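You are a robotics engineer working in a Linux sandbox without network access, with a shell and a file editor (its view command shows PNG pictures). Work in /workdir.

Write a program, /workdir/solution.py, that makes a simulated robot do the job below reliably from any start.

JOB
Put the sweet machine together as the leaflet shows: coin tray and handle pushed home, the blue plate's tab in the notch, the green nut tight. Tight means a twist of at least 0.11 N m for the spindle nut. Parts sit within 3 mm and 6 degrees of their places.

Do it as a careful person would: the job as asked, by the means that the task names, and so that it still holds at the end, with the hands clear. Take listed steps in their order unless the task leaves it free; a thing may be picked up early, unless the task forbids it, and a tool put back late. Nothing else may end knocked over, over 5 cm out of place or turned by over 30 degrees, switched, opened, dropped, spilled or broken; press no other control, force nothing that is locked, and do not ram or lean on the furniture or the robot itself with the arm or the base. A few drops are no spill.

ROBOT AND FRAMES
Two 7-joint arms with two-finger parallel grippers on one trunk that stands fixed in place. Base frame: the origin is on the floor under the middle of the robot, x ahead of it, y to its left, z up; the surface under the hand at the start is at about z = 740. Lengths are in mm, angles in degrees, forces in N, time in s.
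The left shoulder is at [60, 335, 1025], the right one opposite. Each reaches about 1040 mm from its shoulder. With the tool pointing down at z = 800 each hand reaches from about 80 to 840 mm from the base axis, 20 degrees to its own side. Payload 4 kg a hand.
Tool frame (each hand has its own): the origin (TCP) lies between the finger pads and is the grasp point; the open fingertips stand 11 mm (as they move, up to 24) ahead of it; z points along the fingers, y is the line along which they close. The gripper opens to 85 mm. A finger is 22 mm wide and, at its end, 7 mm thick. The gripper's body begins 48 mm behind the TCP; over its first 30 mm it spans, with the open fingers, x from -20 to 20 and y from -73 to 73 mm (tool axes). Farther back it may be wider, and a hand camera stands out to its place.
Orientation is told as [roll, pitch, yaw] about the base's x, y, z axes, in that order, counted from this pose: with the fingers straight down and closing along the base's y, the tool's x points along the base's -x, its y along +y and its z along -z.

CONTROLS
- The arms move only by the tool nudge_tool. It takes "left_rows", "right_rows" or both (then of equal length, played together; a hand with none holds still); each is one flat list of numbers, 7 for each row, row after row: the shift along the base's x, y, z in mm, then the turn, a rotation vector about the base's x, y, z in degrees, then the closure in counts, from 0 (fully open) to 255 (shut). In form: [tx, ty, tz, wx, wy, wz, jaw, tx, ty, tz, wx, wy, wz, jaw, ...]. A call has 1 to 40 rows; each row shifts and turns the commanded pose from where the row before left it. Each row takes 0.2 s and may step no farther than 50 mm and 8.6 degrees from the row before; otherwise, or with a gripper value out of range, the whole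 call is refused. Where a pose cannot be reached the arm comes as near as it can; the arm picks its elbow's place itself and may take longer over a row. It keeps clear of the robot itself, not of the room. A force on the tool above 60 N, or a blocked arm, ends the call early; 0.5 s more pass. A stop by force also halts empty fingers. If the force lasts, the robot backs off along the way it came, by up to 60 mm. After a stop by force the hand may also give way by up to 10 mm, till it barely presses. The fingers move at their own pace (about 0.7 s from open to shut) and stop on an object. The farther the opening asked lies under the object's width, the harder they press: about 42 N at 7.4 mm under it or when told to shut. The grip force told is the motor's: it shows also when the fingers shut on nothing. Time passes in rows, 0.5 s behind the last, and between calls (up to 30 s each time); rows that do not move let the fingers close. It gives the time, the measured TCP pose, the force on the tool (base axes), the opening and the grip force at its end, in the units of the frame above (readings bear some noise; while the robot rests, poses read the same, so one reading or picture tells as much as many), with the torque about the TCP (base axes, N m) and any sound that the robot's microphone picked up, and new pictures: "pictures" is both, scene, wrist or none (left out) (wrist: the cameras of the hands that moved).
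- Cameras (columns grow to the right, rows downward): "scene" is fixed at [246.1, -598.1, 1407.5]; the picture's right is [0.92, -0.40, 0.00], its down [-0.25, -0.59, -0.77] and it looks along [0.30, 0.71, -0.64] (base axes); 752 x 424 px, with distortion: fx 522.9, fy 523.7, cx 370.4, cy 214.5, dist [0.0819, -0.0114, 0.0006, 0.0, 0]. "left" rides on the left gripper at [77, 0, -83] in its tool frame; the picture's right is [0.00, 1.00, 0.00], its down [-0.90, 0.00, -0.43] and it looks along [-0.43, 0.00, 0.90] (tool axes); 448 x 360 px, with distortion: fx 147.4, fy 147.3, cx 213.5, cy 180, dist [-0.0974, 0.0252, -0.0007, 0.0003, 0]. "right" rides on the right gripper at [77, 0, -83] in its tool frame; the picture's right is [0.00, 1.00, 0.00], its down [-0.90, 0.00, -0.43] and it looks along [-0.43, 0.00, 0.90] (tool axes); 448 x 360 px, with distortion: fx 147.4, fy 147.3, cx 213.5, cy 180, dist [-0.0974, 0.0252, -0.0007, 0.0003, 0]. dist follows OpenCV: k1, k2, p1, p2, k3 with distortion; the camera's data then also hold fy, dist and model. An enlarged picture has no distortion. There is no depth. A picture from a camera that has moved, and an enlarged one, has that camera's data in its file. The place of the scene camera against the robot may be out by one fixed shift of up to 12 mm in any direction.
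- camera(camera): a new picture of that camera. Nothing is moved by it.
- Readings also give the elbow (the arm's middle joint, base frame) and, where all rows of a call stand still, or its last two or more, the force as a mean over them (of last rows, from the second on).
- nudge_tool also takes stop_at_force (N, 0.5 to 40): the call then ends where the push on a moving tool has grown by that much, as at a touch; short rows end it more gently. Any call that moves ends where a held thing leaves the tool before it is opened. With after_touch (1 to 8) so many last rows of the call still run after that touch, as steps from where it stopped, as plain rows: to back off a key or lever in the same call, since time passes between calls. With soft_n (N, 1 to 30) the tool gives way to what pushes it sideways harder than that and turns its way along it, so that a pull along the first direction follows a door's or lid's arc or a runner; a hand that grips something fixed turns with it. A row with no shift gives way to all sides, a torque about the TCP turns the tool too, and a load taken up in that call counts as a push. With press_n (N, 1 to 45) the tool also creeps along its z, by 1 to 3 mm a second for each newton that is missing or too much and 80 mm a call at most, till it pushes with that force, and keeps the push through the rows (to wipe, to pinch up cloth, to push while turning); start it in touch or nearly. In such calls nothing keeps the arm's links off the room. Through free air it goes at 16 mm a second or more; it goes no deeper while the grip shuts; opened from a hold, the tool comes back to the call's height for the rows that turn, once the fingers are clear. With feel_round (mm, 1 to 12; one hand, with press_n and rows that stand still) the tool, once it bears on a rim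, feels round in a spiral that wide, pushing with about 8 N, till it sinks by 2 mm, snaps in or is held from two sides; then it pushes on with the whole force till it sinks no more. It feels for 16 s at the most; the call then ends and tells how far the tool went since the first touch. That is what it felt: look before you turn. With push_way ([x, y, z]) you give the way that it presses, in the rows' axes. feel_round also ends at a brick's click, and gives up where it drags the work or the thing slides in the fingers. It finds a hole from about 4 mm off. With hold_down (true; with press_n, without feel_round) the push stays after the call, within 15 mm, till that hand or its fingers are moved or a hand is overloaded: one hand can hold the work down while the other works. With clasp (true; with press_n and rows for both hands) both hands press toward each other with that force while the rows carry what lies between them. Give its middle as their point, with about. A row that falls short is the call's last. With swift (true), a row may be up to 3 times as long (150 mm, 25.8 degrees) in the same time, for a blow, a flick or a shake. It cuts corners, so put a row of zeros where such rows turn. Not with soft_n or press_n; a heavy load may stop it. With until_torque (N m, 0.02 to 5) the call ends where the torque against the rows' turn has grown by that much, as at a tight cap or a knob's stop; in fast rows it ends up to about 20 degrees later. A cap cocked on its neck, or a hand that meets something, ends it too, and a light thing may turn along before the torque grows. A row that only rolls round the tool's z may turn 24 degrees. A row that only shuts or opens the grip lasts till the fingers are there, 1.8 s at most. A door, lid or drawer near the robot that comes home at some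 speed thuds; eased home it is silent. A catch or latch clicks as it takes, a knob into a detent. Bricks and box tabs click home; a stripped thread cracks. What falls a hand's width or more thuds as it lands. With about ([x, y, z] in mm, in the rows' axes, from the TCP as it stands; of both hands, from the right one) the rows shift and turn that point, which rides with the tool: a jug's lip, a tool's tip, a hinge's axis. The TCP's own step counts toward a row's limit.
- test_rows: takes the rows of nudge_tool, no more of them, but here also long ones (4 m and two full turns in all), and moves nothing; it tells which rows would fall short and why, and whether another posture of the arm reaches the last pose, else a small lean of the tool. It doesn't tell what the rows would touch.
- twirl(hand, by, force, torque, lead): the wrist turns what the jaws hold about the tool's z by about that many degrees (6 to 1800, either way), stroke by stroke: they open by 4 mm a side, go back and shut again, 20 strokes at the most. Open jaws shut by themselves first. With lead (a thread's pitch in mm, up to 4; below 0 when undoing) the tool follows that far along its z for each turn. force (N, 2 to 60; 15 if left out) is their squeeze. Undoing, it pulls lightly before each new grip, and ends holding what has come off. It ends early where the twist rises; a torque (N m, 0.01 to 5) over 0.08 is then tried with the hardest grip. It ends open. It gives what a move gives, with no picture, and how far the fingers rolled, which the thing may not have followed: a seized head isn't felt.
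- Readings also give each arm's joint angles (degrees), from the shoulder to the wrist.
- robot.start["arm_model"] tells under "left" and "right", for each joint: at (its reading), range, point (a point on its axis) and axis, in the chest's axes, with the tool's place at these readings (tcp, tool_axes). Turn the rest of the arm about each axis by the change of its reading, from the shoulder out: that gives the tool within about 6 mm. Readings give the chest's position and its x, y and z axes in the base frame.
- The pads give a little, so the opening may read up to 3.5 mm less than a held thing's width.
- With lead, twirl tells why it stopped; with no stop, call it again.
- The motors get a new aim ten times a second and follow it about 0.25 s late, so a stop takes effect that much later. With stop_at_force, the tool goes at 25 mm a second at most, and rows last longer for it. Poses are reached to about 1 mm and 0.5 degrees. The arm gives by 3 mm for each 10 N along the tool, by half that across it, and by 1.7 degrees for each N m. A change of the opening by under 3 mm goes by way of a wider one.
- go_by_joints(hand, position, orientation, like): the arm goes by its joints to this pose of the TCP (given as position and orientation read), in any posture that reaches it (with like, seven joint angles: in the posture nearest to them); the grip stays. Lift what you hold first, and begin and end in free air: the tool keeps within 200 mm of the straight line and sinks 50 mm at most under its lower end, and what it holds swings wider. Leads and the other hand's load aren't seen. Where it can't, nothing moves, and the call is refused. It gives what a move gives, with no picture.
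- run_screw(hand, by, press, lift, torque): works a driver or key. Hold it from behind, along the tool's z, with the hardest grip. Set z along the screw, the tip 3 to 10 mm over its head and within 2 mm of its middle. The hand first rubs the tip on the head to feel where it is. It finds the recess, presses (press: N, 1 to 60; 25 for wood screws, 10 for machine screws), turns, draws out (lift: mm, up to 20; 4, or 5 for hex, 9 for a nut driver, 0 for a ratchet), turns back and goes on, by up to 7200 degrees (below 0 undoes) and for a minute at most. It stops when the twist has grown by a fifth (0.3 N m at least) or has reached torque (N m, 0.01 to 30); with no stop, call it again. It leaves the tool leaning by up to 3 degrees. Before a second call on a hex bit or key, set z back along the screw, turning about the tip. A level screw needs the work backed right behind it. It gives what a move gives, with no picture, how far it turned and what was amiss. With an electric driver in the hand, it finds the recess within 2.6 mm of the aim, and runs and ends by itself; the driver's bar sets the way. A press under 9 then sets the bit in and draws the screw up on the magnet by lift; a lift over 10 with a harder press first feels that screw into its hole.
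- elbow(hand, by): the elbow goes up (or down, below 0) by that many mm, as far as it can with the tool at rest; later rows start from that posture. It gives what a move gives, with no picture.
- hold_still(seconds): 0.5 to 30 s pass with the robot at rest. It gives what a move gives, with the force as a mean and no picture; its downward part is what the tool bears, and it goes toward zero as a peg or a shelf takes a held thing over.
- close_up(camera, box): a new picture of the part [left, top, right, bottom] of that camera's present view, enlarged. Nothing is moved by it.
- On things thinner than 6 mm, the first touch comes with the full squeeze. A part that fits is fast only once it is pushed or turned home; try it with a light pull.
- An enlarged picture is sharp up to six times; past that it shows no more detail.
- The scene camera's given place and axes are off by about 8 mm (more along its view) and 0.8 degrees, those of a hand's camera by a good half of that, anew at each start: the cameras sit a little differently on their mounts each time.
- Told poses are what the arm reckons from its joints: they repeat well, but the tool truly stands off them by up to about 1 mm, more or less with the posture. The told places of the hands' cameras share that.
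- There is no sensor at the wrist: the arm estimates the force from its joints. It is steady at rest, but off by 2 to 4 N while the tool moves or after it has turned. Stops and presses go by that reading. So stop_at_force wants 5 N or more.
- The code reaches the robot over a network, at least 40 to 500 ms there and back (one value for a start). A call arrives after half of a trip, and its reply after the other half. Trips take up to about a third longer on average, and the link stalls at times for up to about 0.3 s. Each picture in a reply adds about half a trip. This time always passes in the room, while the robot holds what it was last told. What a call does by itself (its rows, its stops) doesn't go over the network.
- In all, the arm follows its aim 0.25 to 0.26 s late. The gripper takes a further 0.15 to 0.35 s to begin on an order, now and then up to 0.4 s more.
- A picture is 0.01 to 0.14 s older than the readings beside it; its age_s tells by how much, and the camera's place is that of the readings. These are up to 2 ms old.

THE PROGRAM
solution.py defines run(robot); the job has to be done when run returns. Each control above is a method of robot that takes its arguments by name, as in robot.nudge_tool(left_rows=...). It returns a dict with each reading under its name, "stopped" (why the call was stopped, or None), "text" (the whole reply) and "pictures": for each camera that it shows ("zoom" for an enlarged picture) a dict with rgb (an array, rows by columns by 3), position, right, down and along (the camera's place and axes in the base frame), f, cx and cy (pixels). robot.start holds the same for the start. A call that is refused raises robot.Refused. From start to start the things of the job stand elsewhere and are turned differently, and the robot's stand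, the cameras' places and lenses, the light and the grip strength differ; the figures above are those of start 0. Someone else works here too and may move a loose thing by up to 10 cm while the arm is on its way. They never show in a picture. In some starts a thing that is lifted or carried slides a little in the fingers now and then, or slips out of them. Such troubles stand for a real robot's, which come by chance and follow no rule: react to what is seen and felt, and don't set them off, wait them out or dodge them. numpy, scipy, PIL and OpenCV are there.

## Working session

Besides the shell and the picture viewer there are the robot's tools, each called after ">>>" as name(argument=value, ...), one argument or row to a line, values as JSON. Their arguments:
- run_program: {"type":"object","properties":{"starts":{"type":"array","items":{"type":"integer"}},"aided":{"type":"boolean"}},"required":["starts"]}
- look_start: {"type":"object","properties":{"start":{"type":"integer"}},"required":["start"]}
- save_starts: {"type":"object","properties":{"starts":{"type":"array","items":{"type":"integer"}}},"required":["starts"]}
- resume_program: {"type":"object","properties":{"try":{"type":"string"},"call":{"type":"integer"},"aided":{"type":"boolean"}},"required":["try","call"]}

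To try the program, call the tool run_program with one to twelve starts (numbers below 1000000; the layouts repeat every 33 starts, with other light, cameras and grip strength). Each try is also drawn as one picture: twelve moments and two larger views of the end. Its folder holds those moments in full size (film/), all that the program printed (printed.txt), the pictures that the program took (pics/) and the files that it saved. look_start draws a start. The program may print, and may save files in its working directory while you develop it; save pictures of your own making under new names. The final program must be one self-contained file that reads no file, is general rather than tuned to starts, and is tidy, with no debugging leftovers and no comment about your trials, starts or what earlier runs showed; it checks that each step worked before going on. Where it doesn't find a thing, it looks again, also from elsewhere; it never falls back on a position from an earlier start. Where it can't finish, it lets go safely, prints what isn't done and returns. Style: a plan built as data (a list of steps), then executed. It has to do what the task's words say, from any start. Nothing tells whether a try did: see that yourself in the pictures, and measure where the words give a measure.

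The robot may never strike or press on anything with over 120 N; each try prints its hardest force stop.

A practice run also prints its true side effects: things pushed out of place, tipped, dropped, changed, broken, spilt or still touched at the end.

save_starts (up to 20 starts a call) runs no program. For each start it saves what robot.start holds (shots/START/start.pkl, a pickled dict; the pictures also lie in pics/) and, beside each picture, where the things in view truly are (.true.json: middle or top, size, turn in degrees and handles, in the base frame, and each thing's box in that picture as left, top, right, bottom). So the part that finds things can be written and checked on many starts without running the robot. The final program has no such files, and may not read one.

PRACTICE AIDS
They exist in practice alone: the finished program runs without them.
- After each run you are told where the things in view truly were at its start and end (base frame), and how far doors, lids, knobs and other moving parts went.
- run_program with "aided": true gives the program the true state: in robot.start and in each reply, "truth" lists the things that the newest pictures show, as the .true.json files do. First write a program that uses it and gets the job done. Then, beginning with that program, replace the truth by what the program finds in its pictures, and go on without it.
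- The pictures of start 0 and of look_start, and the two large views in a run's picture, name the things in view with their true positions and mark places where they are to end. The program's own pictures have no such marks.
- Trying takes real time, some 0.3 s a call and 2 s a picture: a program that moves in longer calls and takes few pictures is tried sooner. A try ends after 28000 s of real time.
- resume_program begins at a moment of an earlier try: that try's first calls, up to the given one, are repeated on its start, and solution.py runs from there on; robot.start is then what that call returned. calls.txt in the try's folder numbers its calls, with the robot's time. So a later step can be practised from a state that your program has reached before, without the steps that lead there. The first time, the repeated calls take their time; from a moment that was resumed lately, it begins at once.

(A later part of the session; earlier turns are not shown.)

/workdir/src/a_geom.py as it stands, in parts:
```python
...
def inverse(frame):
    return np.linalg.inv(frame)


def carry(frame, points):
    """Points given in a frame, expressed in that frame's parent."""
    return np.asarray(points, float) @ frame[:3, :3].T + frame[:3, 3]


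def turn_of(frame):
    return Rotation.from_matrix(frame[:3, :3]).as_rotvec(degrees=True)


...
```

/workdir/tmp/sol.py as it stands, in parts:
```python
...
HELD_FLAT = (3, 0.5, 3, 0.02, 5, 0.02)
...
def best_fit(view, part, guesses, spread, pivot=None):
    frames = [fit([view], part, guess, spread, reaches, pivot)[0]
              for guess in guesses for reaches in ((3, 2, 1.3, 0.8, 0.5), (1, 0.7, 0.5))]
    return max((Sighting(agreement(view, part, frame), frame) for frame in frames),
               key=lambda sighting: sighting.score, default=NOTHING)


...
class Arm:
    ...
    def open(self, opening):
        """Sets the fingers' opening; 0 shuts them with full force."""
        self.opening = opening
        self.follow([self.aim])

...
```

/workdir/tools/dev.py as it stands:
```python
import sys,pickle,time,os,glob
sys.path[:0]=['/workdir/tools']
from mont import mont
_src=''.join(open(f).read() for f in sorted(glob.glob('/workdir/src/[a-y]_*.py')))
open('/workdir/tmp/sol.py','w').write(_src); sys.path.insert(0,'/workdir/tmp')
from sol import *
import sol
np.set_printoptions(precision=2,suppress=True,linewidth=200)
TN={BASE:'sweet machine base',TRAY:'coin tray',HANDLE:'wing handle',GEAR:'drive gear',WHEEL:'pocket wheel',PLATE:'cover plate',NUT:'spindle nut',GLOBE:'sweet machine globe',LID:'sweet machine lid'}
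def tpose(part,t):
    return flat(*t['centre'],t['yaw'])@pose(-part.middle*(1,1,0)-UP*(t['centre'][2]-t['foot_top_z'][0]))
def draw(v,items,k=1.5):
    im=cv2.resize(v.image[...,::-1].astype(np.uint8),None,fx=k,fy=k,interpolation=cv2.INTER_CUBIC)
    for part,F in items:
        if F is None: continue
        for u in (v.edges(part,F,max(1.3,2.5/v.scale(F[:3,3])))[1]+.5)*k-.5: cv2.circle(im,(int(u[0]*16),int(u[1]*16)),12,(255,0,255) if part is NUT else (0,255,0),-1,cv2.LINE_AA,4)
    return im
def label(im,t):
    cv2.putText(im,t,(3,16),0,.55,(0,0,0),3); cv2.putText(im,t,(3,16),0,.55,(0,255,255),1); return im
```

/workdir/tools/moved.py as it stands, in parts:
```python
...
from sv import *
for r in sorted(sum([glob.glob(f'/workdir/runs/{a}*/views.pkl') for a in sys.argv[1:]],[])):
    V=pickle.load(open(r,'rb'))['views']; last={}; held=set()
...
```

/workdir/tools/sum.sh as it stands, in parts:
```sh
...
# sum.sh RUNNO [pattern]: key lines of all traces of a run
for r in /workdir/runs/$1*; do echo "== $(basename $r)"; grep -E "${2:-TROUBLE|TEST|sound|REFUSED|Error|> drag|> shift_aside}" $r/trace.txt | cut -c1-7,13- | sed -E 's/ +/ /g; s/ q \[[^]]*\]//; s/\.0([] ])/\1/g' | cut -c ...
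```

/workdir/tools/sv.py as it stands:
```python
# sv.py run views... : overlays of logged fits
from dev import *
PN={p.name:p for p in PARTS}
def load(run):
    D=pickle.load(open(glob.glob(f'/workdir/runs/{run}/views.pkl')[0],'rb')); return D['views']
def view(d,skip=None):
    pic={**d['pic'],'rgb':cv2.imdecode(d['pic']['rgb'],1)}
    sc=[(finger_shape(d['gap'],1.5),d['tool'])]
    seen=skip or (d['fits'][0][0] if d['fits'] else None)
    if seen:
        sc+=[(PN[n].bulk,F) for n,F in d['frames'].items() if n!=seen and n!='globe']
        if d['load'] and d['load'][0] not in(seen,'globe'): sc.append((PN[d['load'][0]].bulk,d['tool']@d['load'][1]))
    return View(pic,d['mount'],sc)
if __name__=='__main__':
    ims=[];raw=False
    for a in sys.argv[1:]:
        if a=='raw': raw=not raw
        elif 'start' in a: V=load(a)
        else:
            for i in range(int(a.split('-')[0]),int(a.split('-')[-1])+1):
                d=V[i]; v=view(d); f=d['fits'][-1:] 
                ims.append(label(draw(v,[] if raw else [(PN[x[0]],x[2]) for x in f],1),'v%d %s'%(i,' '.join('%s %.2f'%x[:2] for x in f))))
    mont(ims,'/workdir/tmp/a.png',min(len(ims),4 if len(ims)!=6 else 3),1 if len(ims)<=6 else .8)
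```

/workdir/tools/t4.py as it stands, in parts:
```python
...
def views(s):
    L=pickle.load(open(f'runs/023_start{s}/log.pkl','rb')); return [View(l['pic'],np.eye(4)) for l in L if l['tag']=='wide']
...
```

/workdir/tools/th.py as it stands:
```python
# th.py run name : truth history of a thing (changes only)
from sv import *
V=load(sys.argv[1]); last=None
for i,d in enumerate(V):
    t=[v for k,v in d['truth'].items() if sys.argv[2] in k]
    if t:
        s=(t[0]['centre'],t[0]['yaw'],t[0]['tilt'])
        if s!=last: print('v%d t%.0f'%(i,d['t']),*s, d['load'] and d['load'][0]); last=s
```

```bash
cd /workdir && for r in runs/029*; do echo "== $r"; grep -B4 TROUBLE $r/trace.txt | grep -E "FIT|VERIFY|TROUBLE|stop_at" | cut -c1-7,17- | sed -E 's/ +/ /g; s/ q \[[^]]*\]//; s/\.0([] ])/\1/g' | cut -c1-150 | awk '{k=$2$3$4; if(k!=p)print; p=k}' | head -14; done
```

```text
== runs/029_start13
 148.6 FIT v41 coin tray 1.04 [511 6.1 739.8] y-89.9 l0 n3 TRUE d[-0.2 0.1] y-90 l0 z740
 152.5 . n l 9 [0 0 -35] {'stop_at_force': 14} -> [456.5 4.7 777.9] [0 38.4 -179.8] e [2.8 -1.3 10.2] F [-0 -1 0] Tz -0.04 g 32 0 row 8 (left hand): t
 152.5 TROUBLE stopped in row 8 (left hand): the force on the tool changed by as much as was asked; the commanded pose now lies on the row's line, as 
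 670 FIT v111 lid 0.70 [676.4 48 938] y-85.2 l0.8 n1 TRUE d[1.4 -1] y-41 l0 z939
 670 TROUBLE the lid is not to be seen in its place
 715.9 TROUBLE found no lid
== runs/029_start15
 463 FIT v77 cover plate 0.99 [645.7 3.5 857] y-109.3 l3.1 n1 TRUE d[-1.7 -0.6] y-109 l4 z851
 463 VERIFY cover plate [0.1 0 2] [-3 -0.6 -0.2] 2.9
 463 TROUBLE the cover plate does not sit right
== runs/029_start2
 272.9 FIT v47 base 0.29 [723.3 130.5 740.1] y-33.5 l0 n3 TRUE d[-28.7 19] y-40 l0 z740
 272.9 FIT v49 base 1.11 [752.9 110.7 739.9] y50.2 l0 n3 TRUE d[12.9 0.9] y-40 l0 z740
 272.9 TROUBLE the base is not where it was
 294 FIT v52 base 0.26 [719.7 128 740.4] y-33.8 l0 n3 TRUE d[-32.3 16.5] y-40 l0 z740
 294 FIT v54 base 1.16 [752.2 110.4 740.3] y50.6 l0 n3 TRUE d[12.1 0.7] y-40 l0 z740
 294 TROUBLE the base is not where it was
 305.9 FIT v55 base 0.23 [719.8 127.8 739.9] y-33.7 l0 n3 TRUE d[-32.2 16.3] y-40 l0 z740
 305.9 FIT v57 base 1.12 [752.3 110.3 740.4] y50.4 l0 n3 TRUE d[12.2 0.6] y-40 l0 z740
 305.9 TROUBLE the base is not where it was
 317.1 FIT v58 base 0.29 [728.9 129.1 740] y-40.7 l0 n3 TRUE d[-24 18.3] y-40 l0 z740
 317.1 FIT v60 base 1.12 [752.2 110.5 740.3] y50.6 l0 n3 TRUE d[12.2 0.8] y-40 l0 z740
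 317.1 TROUBLE the base is not where it was
== runs/029_start4
 141.9 FIT v39 coin tray 1.27 [484.1 -68.2 739.8] y34.2 l0 n3 TRUE d[-0.8 0.6] y34 l0 z740
 146.3 . n r 9 [0 0 -35] {'stop_at_force': 14} -> [516.5 -113 778.1] [0.3 38.3 -55.5] e [0.2 2.7 10.5] F [0 -2 0] Tz -0.04 g 32 0 row 8 (right hand): 
 146.3 TROUBLE stopped in row 8 (right hand): the force on the tool changed by as much as was asked; the commanded pose now lies on the row's line, as
 347.9 . n r 21 [72.4 -30.4 -1] {'stop_at_force': 12} -> [597.5 89.9 782] [-0.1 58.9 157.3] e [-69 30.3 -0.1] F [-0 2 -1] Tz -0.24 g 9.9 30 row 5 (rig
 351.2 TROUBLE the coin tray does not go in
 684.2 VERIFY coin tray [-0.3 -0.1 0] [0.1 -0 0] 0.2
 684.2 TROUBLE no room to move the wing handle to
 713.5 FIT v113 globe 0.85 [733 215.9 739.9] y0.4 l0 n1 TRUE d[0.1 -0.1] y-88 l0 z740
 713.5 FIT v114 pocket wheel 1.12 [587.5 193 740] y-2.8 l0 n3 TRUE d[-1.4 -1] y-93 l0 z740
 713.5 TROUBLE no room to move the wing handle to
 745.8 FIT v124 globe 0.85 [732.8 215.7 739.9] y0.3 l0 n1 TRUE d[-0.1 -0.3] y-88 l0 z740
 745.8 FIT v125 pocket wheel 1.12 [587.4 192.8 740] y-2.8 l0 n3 TRUE d[-1.5 -1.2] y-93 l0 z740
 745.8 TROUBLE no room to move the wing handle to
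 780.9 FIT v135 globe 0.84 [732.8 215.7 739.9] y0.4 l0 n1 TRUE d[-0.1 -0.3] y-88 l0 z740
== runs/029_start6
 402.3 FIT v73 cover plate 0.88 [538.6 -34.8 855.4] y-49.9 l6.1 n1 TRUE d[0.8 0.2] y-50 l7 z849
 402.3 VERIFY cover plate [-0.2 -0.2 0.4] [-6.1 0.2 -2.5] 2.0
 402.3 TROUBLE the cover plate does not sit right
 466.6 FIT v85 cover plate 0.92 [538.5 -34.8 855.7] y-50.1 l5.2 n1 TRUE d[0.8 0.2] y-49 l6 z850
 466.6 VERIFY cover plate [-0.2 -0.2 0.7] [-5 1.2 -2.5] 2.1
 466.6 TROUBLE the cover plate does not sit right
 529 FIT v98 cover plate 0.80 [538.7 -34.7 855.6] y-48.8 l5.6 n1 TRUE d[0.7 0.6] y-49 l7 z849
 529 VERIFY cover plate [-0.2 -0.2 0.6] [-5.7 0.8 -1.3] 2.2
 529 TROUBLE the cover plate does not sit right
 821.4 TROUBLE the nut does not come tight
 985.9 FIT v142 coin tray 0.18 [494.6 -76.5 745.7] y-47 l0 n1 TRUE d[-21.5 -18.6] y-47 l0 z745
 985.9 TROUBLE the coin tray is not to be seen in its place
1038.6 FIT v158 coin tray 0.36 [262 8.2 740] y15.1 l0 n3 TRUE d[-254 66] y-47 l0 z745
1038.6 FIT v159 coin tray 0.55 [270.2 -164.2 740] y-89.9 l0 n3 TRUE d[-246 -106.2] y-47 l0 z745
== runs/029_start8
 127.1 FIT v38 coin tray 1.16 [503.7 -70.2 740] y-88.1 l0 n3 TRUE d[-0.5 -0.2] y-88 l0 z740
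 131.2 . n r 9 [0 0 -35] {'stop_at_force': 14} -> [449.1 -69.7 777.6] [-0.1 38.6 -178.5] e [2.7 2.4 9.8] F [-1 0 -0] Tz -0.14 g 32.5 0 row 9 (right ha
 131.2 TROUBLE stopped in row 9 (right hand): the force on the tool changed by as much as was asked; the commanded pose now lies on the row's line, as
 631.1 FIT v108 coin tray 0.11 [586.2 -54 746.5] y-100.4 l0 n1 TRUE d[-78 16.1] y-100 l0 z745
 631.1 TROUBLE the coin tray is not to be seen in its place
 650.9 TROUBLE no room to move the coin tray to
 684.2 FIT v121 coin tray 0.86 [461.2 352.4 740] y8.3 l0 n3 TRUE d[-202.8 422.2] y-100 l0 z745
 684.2 TROUBLE no room to move the coin tray to
 719.8 FIT v131 coin tray 0.82 [458.3 355.6 740] y4.5 l0 n3 TRUE d[-205.6 425.4] y-100 l0 z745
 719.8 TROUBLE no room to move the coin tray to
```

```bash
cd /workdir && python3 tools/sv.py 029_start13 111 029_start2 49 029_start8 108 121 029_start4 $(grep "FIT.*coin tray" runs/029_start4/trace.txt | awk '$1>200 && $1<352' | grep -o " v[0-9]*" | uniq | tail -4 | tr -d v); grep -E "HELD" runs/029_start4/trace.txt | cut -c1-7,17- | sed -E 's/ +/ /g' | head -14; grep STROKE runs/029_start{6,8,13,15}/trace.txt | awk '{printf "%s %s%s | ", $(NF-3), $(NF-1), ($NF=="True"?"*":"")}'; cd tools; python3 th.py 029_start2 base;  python3 th.py 029_start4 tray
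```

```text
 120.8 HELD drive gear [-2.04 0.13 -1.25] [0.0 -0.0 -0.1]
 203.6 HELD coin tray [-21.17 -1.36 13.16] [0.0 -16.8 -0.0]
 212.5 HELD coin tray [-21.77 -1.61 14.23] [0.0 -16.2 -0.0]
 262.0 HELD coin tray [-31.82 -0.82 21.33] [0.0 -27.2 -0.0]
 304.6 HELD coin tray [-25.22 -1.26 18.17] [0.0 -20.8 -0.0]
 354.1 HELD coin tray [-12.93 -0.20 8.01] [-0.0 -10.5 0.0]
 416.6 HELD coin tray [-1.47 -0.93 2.38] [0.0 4.2 -0.0]
 423.0 HELD coin tray [-1.50 -0.67 1.99] [0.0 4.7 -0.0]
 451.3 HELD coin tray [-1.37 -0.63 2.17] [0.0 4.4 -0.0]
 506.4 HELD coin tray [-1.91 -0.28 1.51] [0.0 4.3 -0.0]
 566.0 HELD coin tray [-1.31 -1.23 0.84] [0.0 4.1 -0.0]
 624.9 HELD coin tray [0.37 -0.38 -0.16] [0.0 1.0 -0.0]
 631.4 HELD coin tray [0.33 -0.42 -0.67] [0.0 0.5 -0.0]
270 0.12 | 540 -0.22 | 810 0.05 | 1080 0.05 | 1350 -0.06 | 1620 -0.03 | 1890 0.12 | 1959 0.02* | 2008 0.00* | 2061 0.06* | 2136 -0.04* | 2163 0.56* | 270 0.01 | 540 -0.02 | 810 0.06 | 1080 0.03 | 1350 0.04 | 1620 -0.09 | 1890 0.08 | 2160 0.24 | 2164 0.40* | 270 0.08 | 540 -0.02 | 810 0.05 | 1080 -0.03 | 1350 0.08 | 1620 -0.03 | 1890 0.08 | 2160 0.28 | 2163 0.63* | 270 0.03 | 540 -0.09 | 810 0.02 | 1080 -0.18 | 1350 -0.11 | 1620 -0.06 | 1890 -0.02 | 2160 0.38 | 2163 0.58* | v0 t14 [749.0, 89.0, 813.0] 90.0 0 None
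v39 t195 [696.0, 110.0, 813.0] -39.0 0 None
v40 t203 [747.0, 104.0, 813.0] -39.0 0 None
v42 t223 [747.0, 104.0, 813.0] -40.0 0 None
v0 t13 [485.0, -69.0, 753.0] 34.0 0 None
v40 t155 [484.0, -67.0, 753.0] 34.0 0 None
v53 t204 [608.0, 84.0, 784.0] -112.0 21 coin tray
v55 t212 [647.0, 69.0, 759.0] -112.0 4 coin tray
v56 t262 [646.0, 65.0, 763.0] -116.0 3 coin tray
v57 t305 [641.0, 68.0, 781.0] -115.0 16 coin tray
v58 t354 [599.0, 76.0, 801.0] -91.0 12 coin tray
v59 t364 [605.0, 77.0, 753.0] -90.0 0 None
v75 t417 [626.0, 67.0, 810.0] -110.0 0 coin tray
v77 t423 [664.0, 54.0, 762.0] -110.0 4 coin tray
v78 t451 [662.0, 56.0, 761.0] -111.0 5 coin tray
v79 t506 [664.0, 57.0, 762.0] -111.0 2 coin tray
v80 t566 [619.0, 80.0, 786.0] -90.0 2 coin tray
v81 t572 [619.0, 79.0, 753.0] -90.0 0 None
v96 t625 [624.0, 71.0, 809.0] -110.0 1 coin tray
v98 t631 [661.0, 57.0, 759.0] -110.0 1 coin tray
v99 t649 [740.0, 27.0, 758.0] -111.0 0 None
v102 t680 [641.0, 69.0, 758.0] -106.0 0 None
```

View /workdir/tmp/a.png

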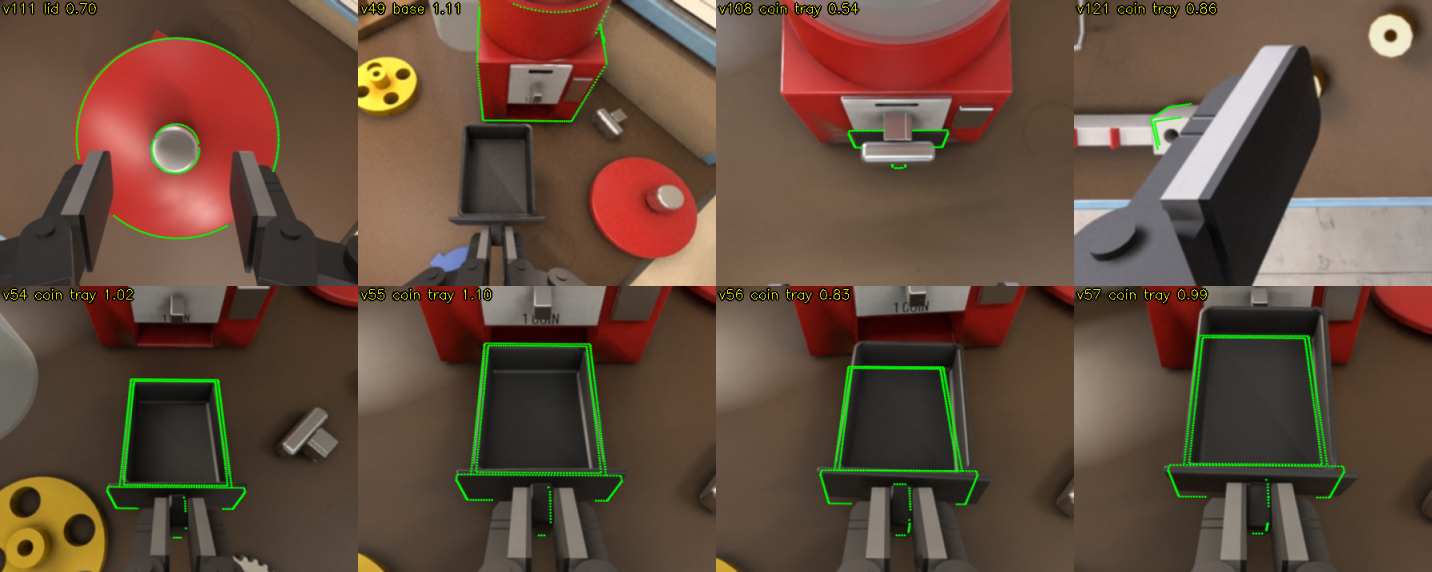

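```bash
cd /workdir/tools && cat > t6.py <<'EOF'
# held tray/handle: constrained vs free fits from the nominal grasp
from sv import *
for r in sorted(sum([glob.glob(f'/workdir/runs/{a}*/views.pkl') for a in sys.argv[2:]],[])):
    V=pickle.load(open(r,'rb'))['views']; nom=None; out=[]
    for i,d in enumerate(V):
        if not d['load']: nom=None; continue
        if nom is None: nom=d['load'][1]; k=0
        if d['load'][0].endswith(sys.argv[1]) and d['fits'] and d['fits'][0][0]==d['load'][0] and k<2:
            k+=1
            p=PN[d['load'][0]]; v=view(d); g=[g for g in p.grips if np.allclose(g.tool,d['load'][2],atol=2)][0]
            b=d['tool']@nom; piv=b@g.pivot
            a=best_fit(v,p,[b],(3,.5,.02,.02,.02,.02),piv); f=best_fit(v,p,[b,a.frame],HELD_FLAT,piv)
            D=lambda s: inverse(piv)@s.frame@g.pivot
            t=[t for n,t in d['truth'].items() if n.endswith(p.name)][0]
            out.append('v%d %.2f x%.1f | %.2f x%.1f z%.1f p%.1f | dz%.0f'%(i,a.score,D(a)[0,3],f.score,D(f)[0,3],D(f)[2,3],turn_of(D(f))[1],t['centre'][2]-carry(b,p.middle)[2]))
    print(r.split('/')[3].replace('_start','/'),' ;; '.join(out))
EOF
python3 t6.py tray 026 028 029; echo; python3 t6.py handle 026 028 029
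```

```text
026/7 v38 1.29 x0.9 | 1.28 x0.7 z0.6 p0.3 | dz0 ;; v39 1.14 x0.8 | 1.17 x1.8 z-3.2 p-1.9 | dz-0
026/9 v45 1.31 x0.4 | 1.28 x0.2 z0.9 p0.4 | dz0 ;; v46 1.24 x-0.3 | 1.24 x-0.5 z0.7 p0.3 | dz1
028/0 v40 1.26 x0.2 | 1.29 x0.1 z0.4 p0.4 | dz-0 ;; v41 1.07 x0.2 | 1.13 x0.5 z-1.4 p-0.1 | dz1
028/1 v56 1.31 x0.2 | 1.34 x0.0 z0.2 p0.9 | dz0 ;; v60 0.95 x0.3 | 1.13 x1.5 z-3.9 p-1.8 | dz-3 ;; v61 0.93 x-0.5 | 1.13 x0.9 z-4.5 p-2.0 | dz-3 ;; v96 1.24 x1.3 | 1.25 x1.4 z-0.7 p-0.6 | dz-0 ;; v97 1.14 x1.0 | 1.15 x1.1 z-0.7 p-0.9 | dz-0
028/2 v39 1.30 x-0.3 | 1.29 x-0.2 z-0.8 p-1.1 | dz1 ;; v43 1.24 x0.1 | 1.25 x-0.1 z0.7 p0.2 | dz1 ;; v44 1.19 x-0.0 | 1.21 x0.1 z-0.5 p-0.2 | dz1
028/3 v61 1.08 x-1.0 | 1.21 x-0.6 z-1.8 p-1.6 | dz-1 ;; v65 1.28 x0.4 | 1.28 x0.3 z0.3 p0.3 | dz1 ;; v66 1.18 x0.3 | 1.10 x0.2 z0.6 p-0.0 | dz0
028/4 v57 1.06 x-0.9 | 1.17 x-0.2 z-2.9 p-0.8 | dz-0 ;; v58 0.98 x0.2 | 1.03 x1.8 z-2.6 p-0.9 | dz0
028/5 v55 1.21 x-0.0 | 1.25 x0.6 z-2.1 p-1.0 | dz0 ;; v56 1.21 x0.4 | 1.19 x0.1 z0.3 p0.6 | dz1
029/13 v39 0.64 x0.9 | 0.67 x0.9 z-0.2 p-0.1 | dz-0 ;; v56 1.19 x0.4 | 1.20 x0.4 z-0.2 p-0.2 | dz1 ;; v57 1.28 x0.3 | 1.30 x0.3 z-0.9 p-0.7 | dz1
029/15 v41 0.58 x1.2 | 0.63 x0.7 z-0.1 p-0.3 | dz0 ;; v45 1.26 x0.9 | 1.28 x0.8 z-0.9 p-0.1 | dz0 ;; v46 1.15 x-0.1 | 1.30 x0.6 z-2.4 p-1.1 | dz0
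029/2 v44 1.16 x-0.2 | 1.31 x-0.6 z-0.7 p-0.1 | dz0 ;; v50 1.21 x0.9 | 1.28 x1.1 z-3.0 p-1.6 | dz0
029/4 v54 0.35 x-0.1 | 0.40 x0.6 z-2.4 p-1.3 | dz-24 ;; v55 0.43 x-0.2 | 0.46 x-0.1 z-2.3 p0.6 | dz-24 ;; v76 0.99 x1.0 | 1.18 x1.9 z-0.9 p-0.2 | dz-1 ;; v77 1.19 x1.5 | 1.20 x1.6 z-0.4 p-0.2 | dz-0 ;; v97 1.21 x-0.3 | 1.23 x-0.3 z-0.4 p0.1 | dz1 ;; v98 1.23 x-0.3 | 1.23 x-0.2 z-0.0 p-0.4 | dz-0
029/6 v39 1.28 x-0.2 | 1.26 x-0.2 z-0.3 p-0.1 | dz1 ;; v43 1.22 x0.2 | 1.23 x0.2 z-0.4 p0.3 | dz1 ;; v44 1.08 x0.2 | 1.21 x0.0 z0.3 p0.7 | dz1
029/8 v53 1.18 x-0.2 | 1.21 x-0.1 z0.7 p-0.4 | dz0 ;; v54 1.14 x0.0 | 1.17 x0.5 z-1.3 p-0.4 | dz1

026/7 v44 1.44 x0.0 | 1.53 x-1.0 z-2.3 p1.1 | dz-0 ;; v45 1.49 x0.4 | 1.54 x-0.7 z-2.4 p1.2 | dz0
026/9 v41 1.53 x-1.5 | 1.52 x-1.5 z0.6 p0.8 | dz0 ;; v51 1.50 x-0.0 | 1.57 x-1.0 z-1.8 p1.6 | dz0 ;; v52 1.53 x0.4 | 1.52 x-0.6 z-1.6 p1.6 | dz0
028/0 v36 1.53 x-0.5 | 1.53 x-0.1 z0.5 p-0.1 | dz-0 ;; v46 1.56 x0.3 | 1.56 x-0.6 z-2.8 p1.7 | dz-0 ;; v47 1.48 x-0.1 | 1.51 x-0.9 z-2.6 p1.8 | dz0
028/1 v102 1.38 x1.5 | 1.41 x1.2 z0.4 p0.1 | dz-1 ;; v103 1.34 x1.8 | 1.37 x1.9 z-0.1 p1.3 | dz-1
028/2 
028/3 v58 1.51 x0.6 | 1.49 x0.8 z0.4 p0.3 | dz0 ;; v71 1.55 x-0.1 | 1.58 x-1.0 z-3.1 p1.7 | dz0 ;; v72 1.41 x0.7 | 1.59 x-0.7 z-3.1 p1.8 | dz0
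028/4 v63 1.51 x-1.2 | 1.52 x-1.3 z0.1 p0.9 | dz0 ;; v64 1.75 x-1.4 | 1.75 x-1.4 z0.0 p-0.0 | dz1
028/5 v61 0.77 x-0.0 | 0.93 x-0.8 z-1.6 p1.0 | dz0 ;; v62 0.99 x-0.1 | 1.01 x-1.3 z-1.6 p3.8 | dz-0
029/13 v66 1.47 x0.8 | 1.47 x0.2 z-2.2 p0.6 | dz-1 ;; v67 1.50 x0.4 | 1.46 x0.1 z-1.2 p0.3 | dz-0
029/15 v55 1.42 x0.6 | 1.39 x0.8 z0.4 p-0.4 | dz-0 ;; v56 1.46 x0.0 | 1.45 x0.0 z-1.3 p-0.8 | dz0
029/2 v41 1.40 x-0.1 | 1.50 x-0.8 z-1.6 p1.3 | dz-0
029/4 
029/6 v51 1.08 x0.5 | 1.16 x0.1 z-1.4 p-0.1 | dz1 ;; v52 1.22 x0.8 | 1.33 x0.3 z-0.7 p0.7 | dz0
029/8 v61 1.56 x-0.1 | 1.54 x-0.7 z-1.6 p0.8 | dz-0 ;; v62 1.46 x-0.1 | 1.51 x-0.9 z-1.7 p1.2 | dz-0
```

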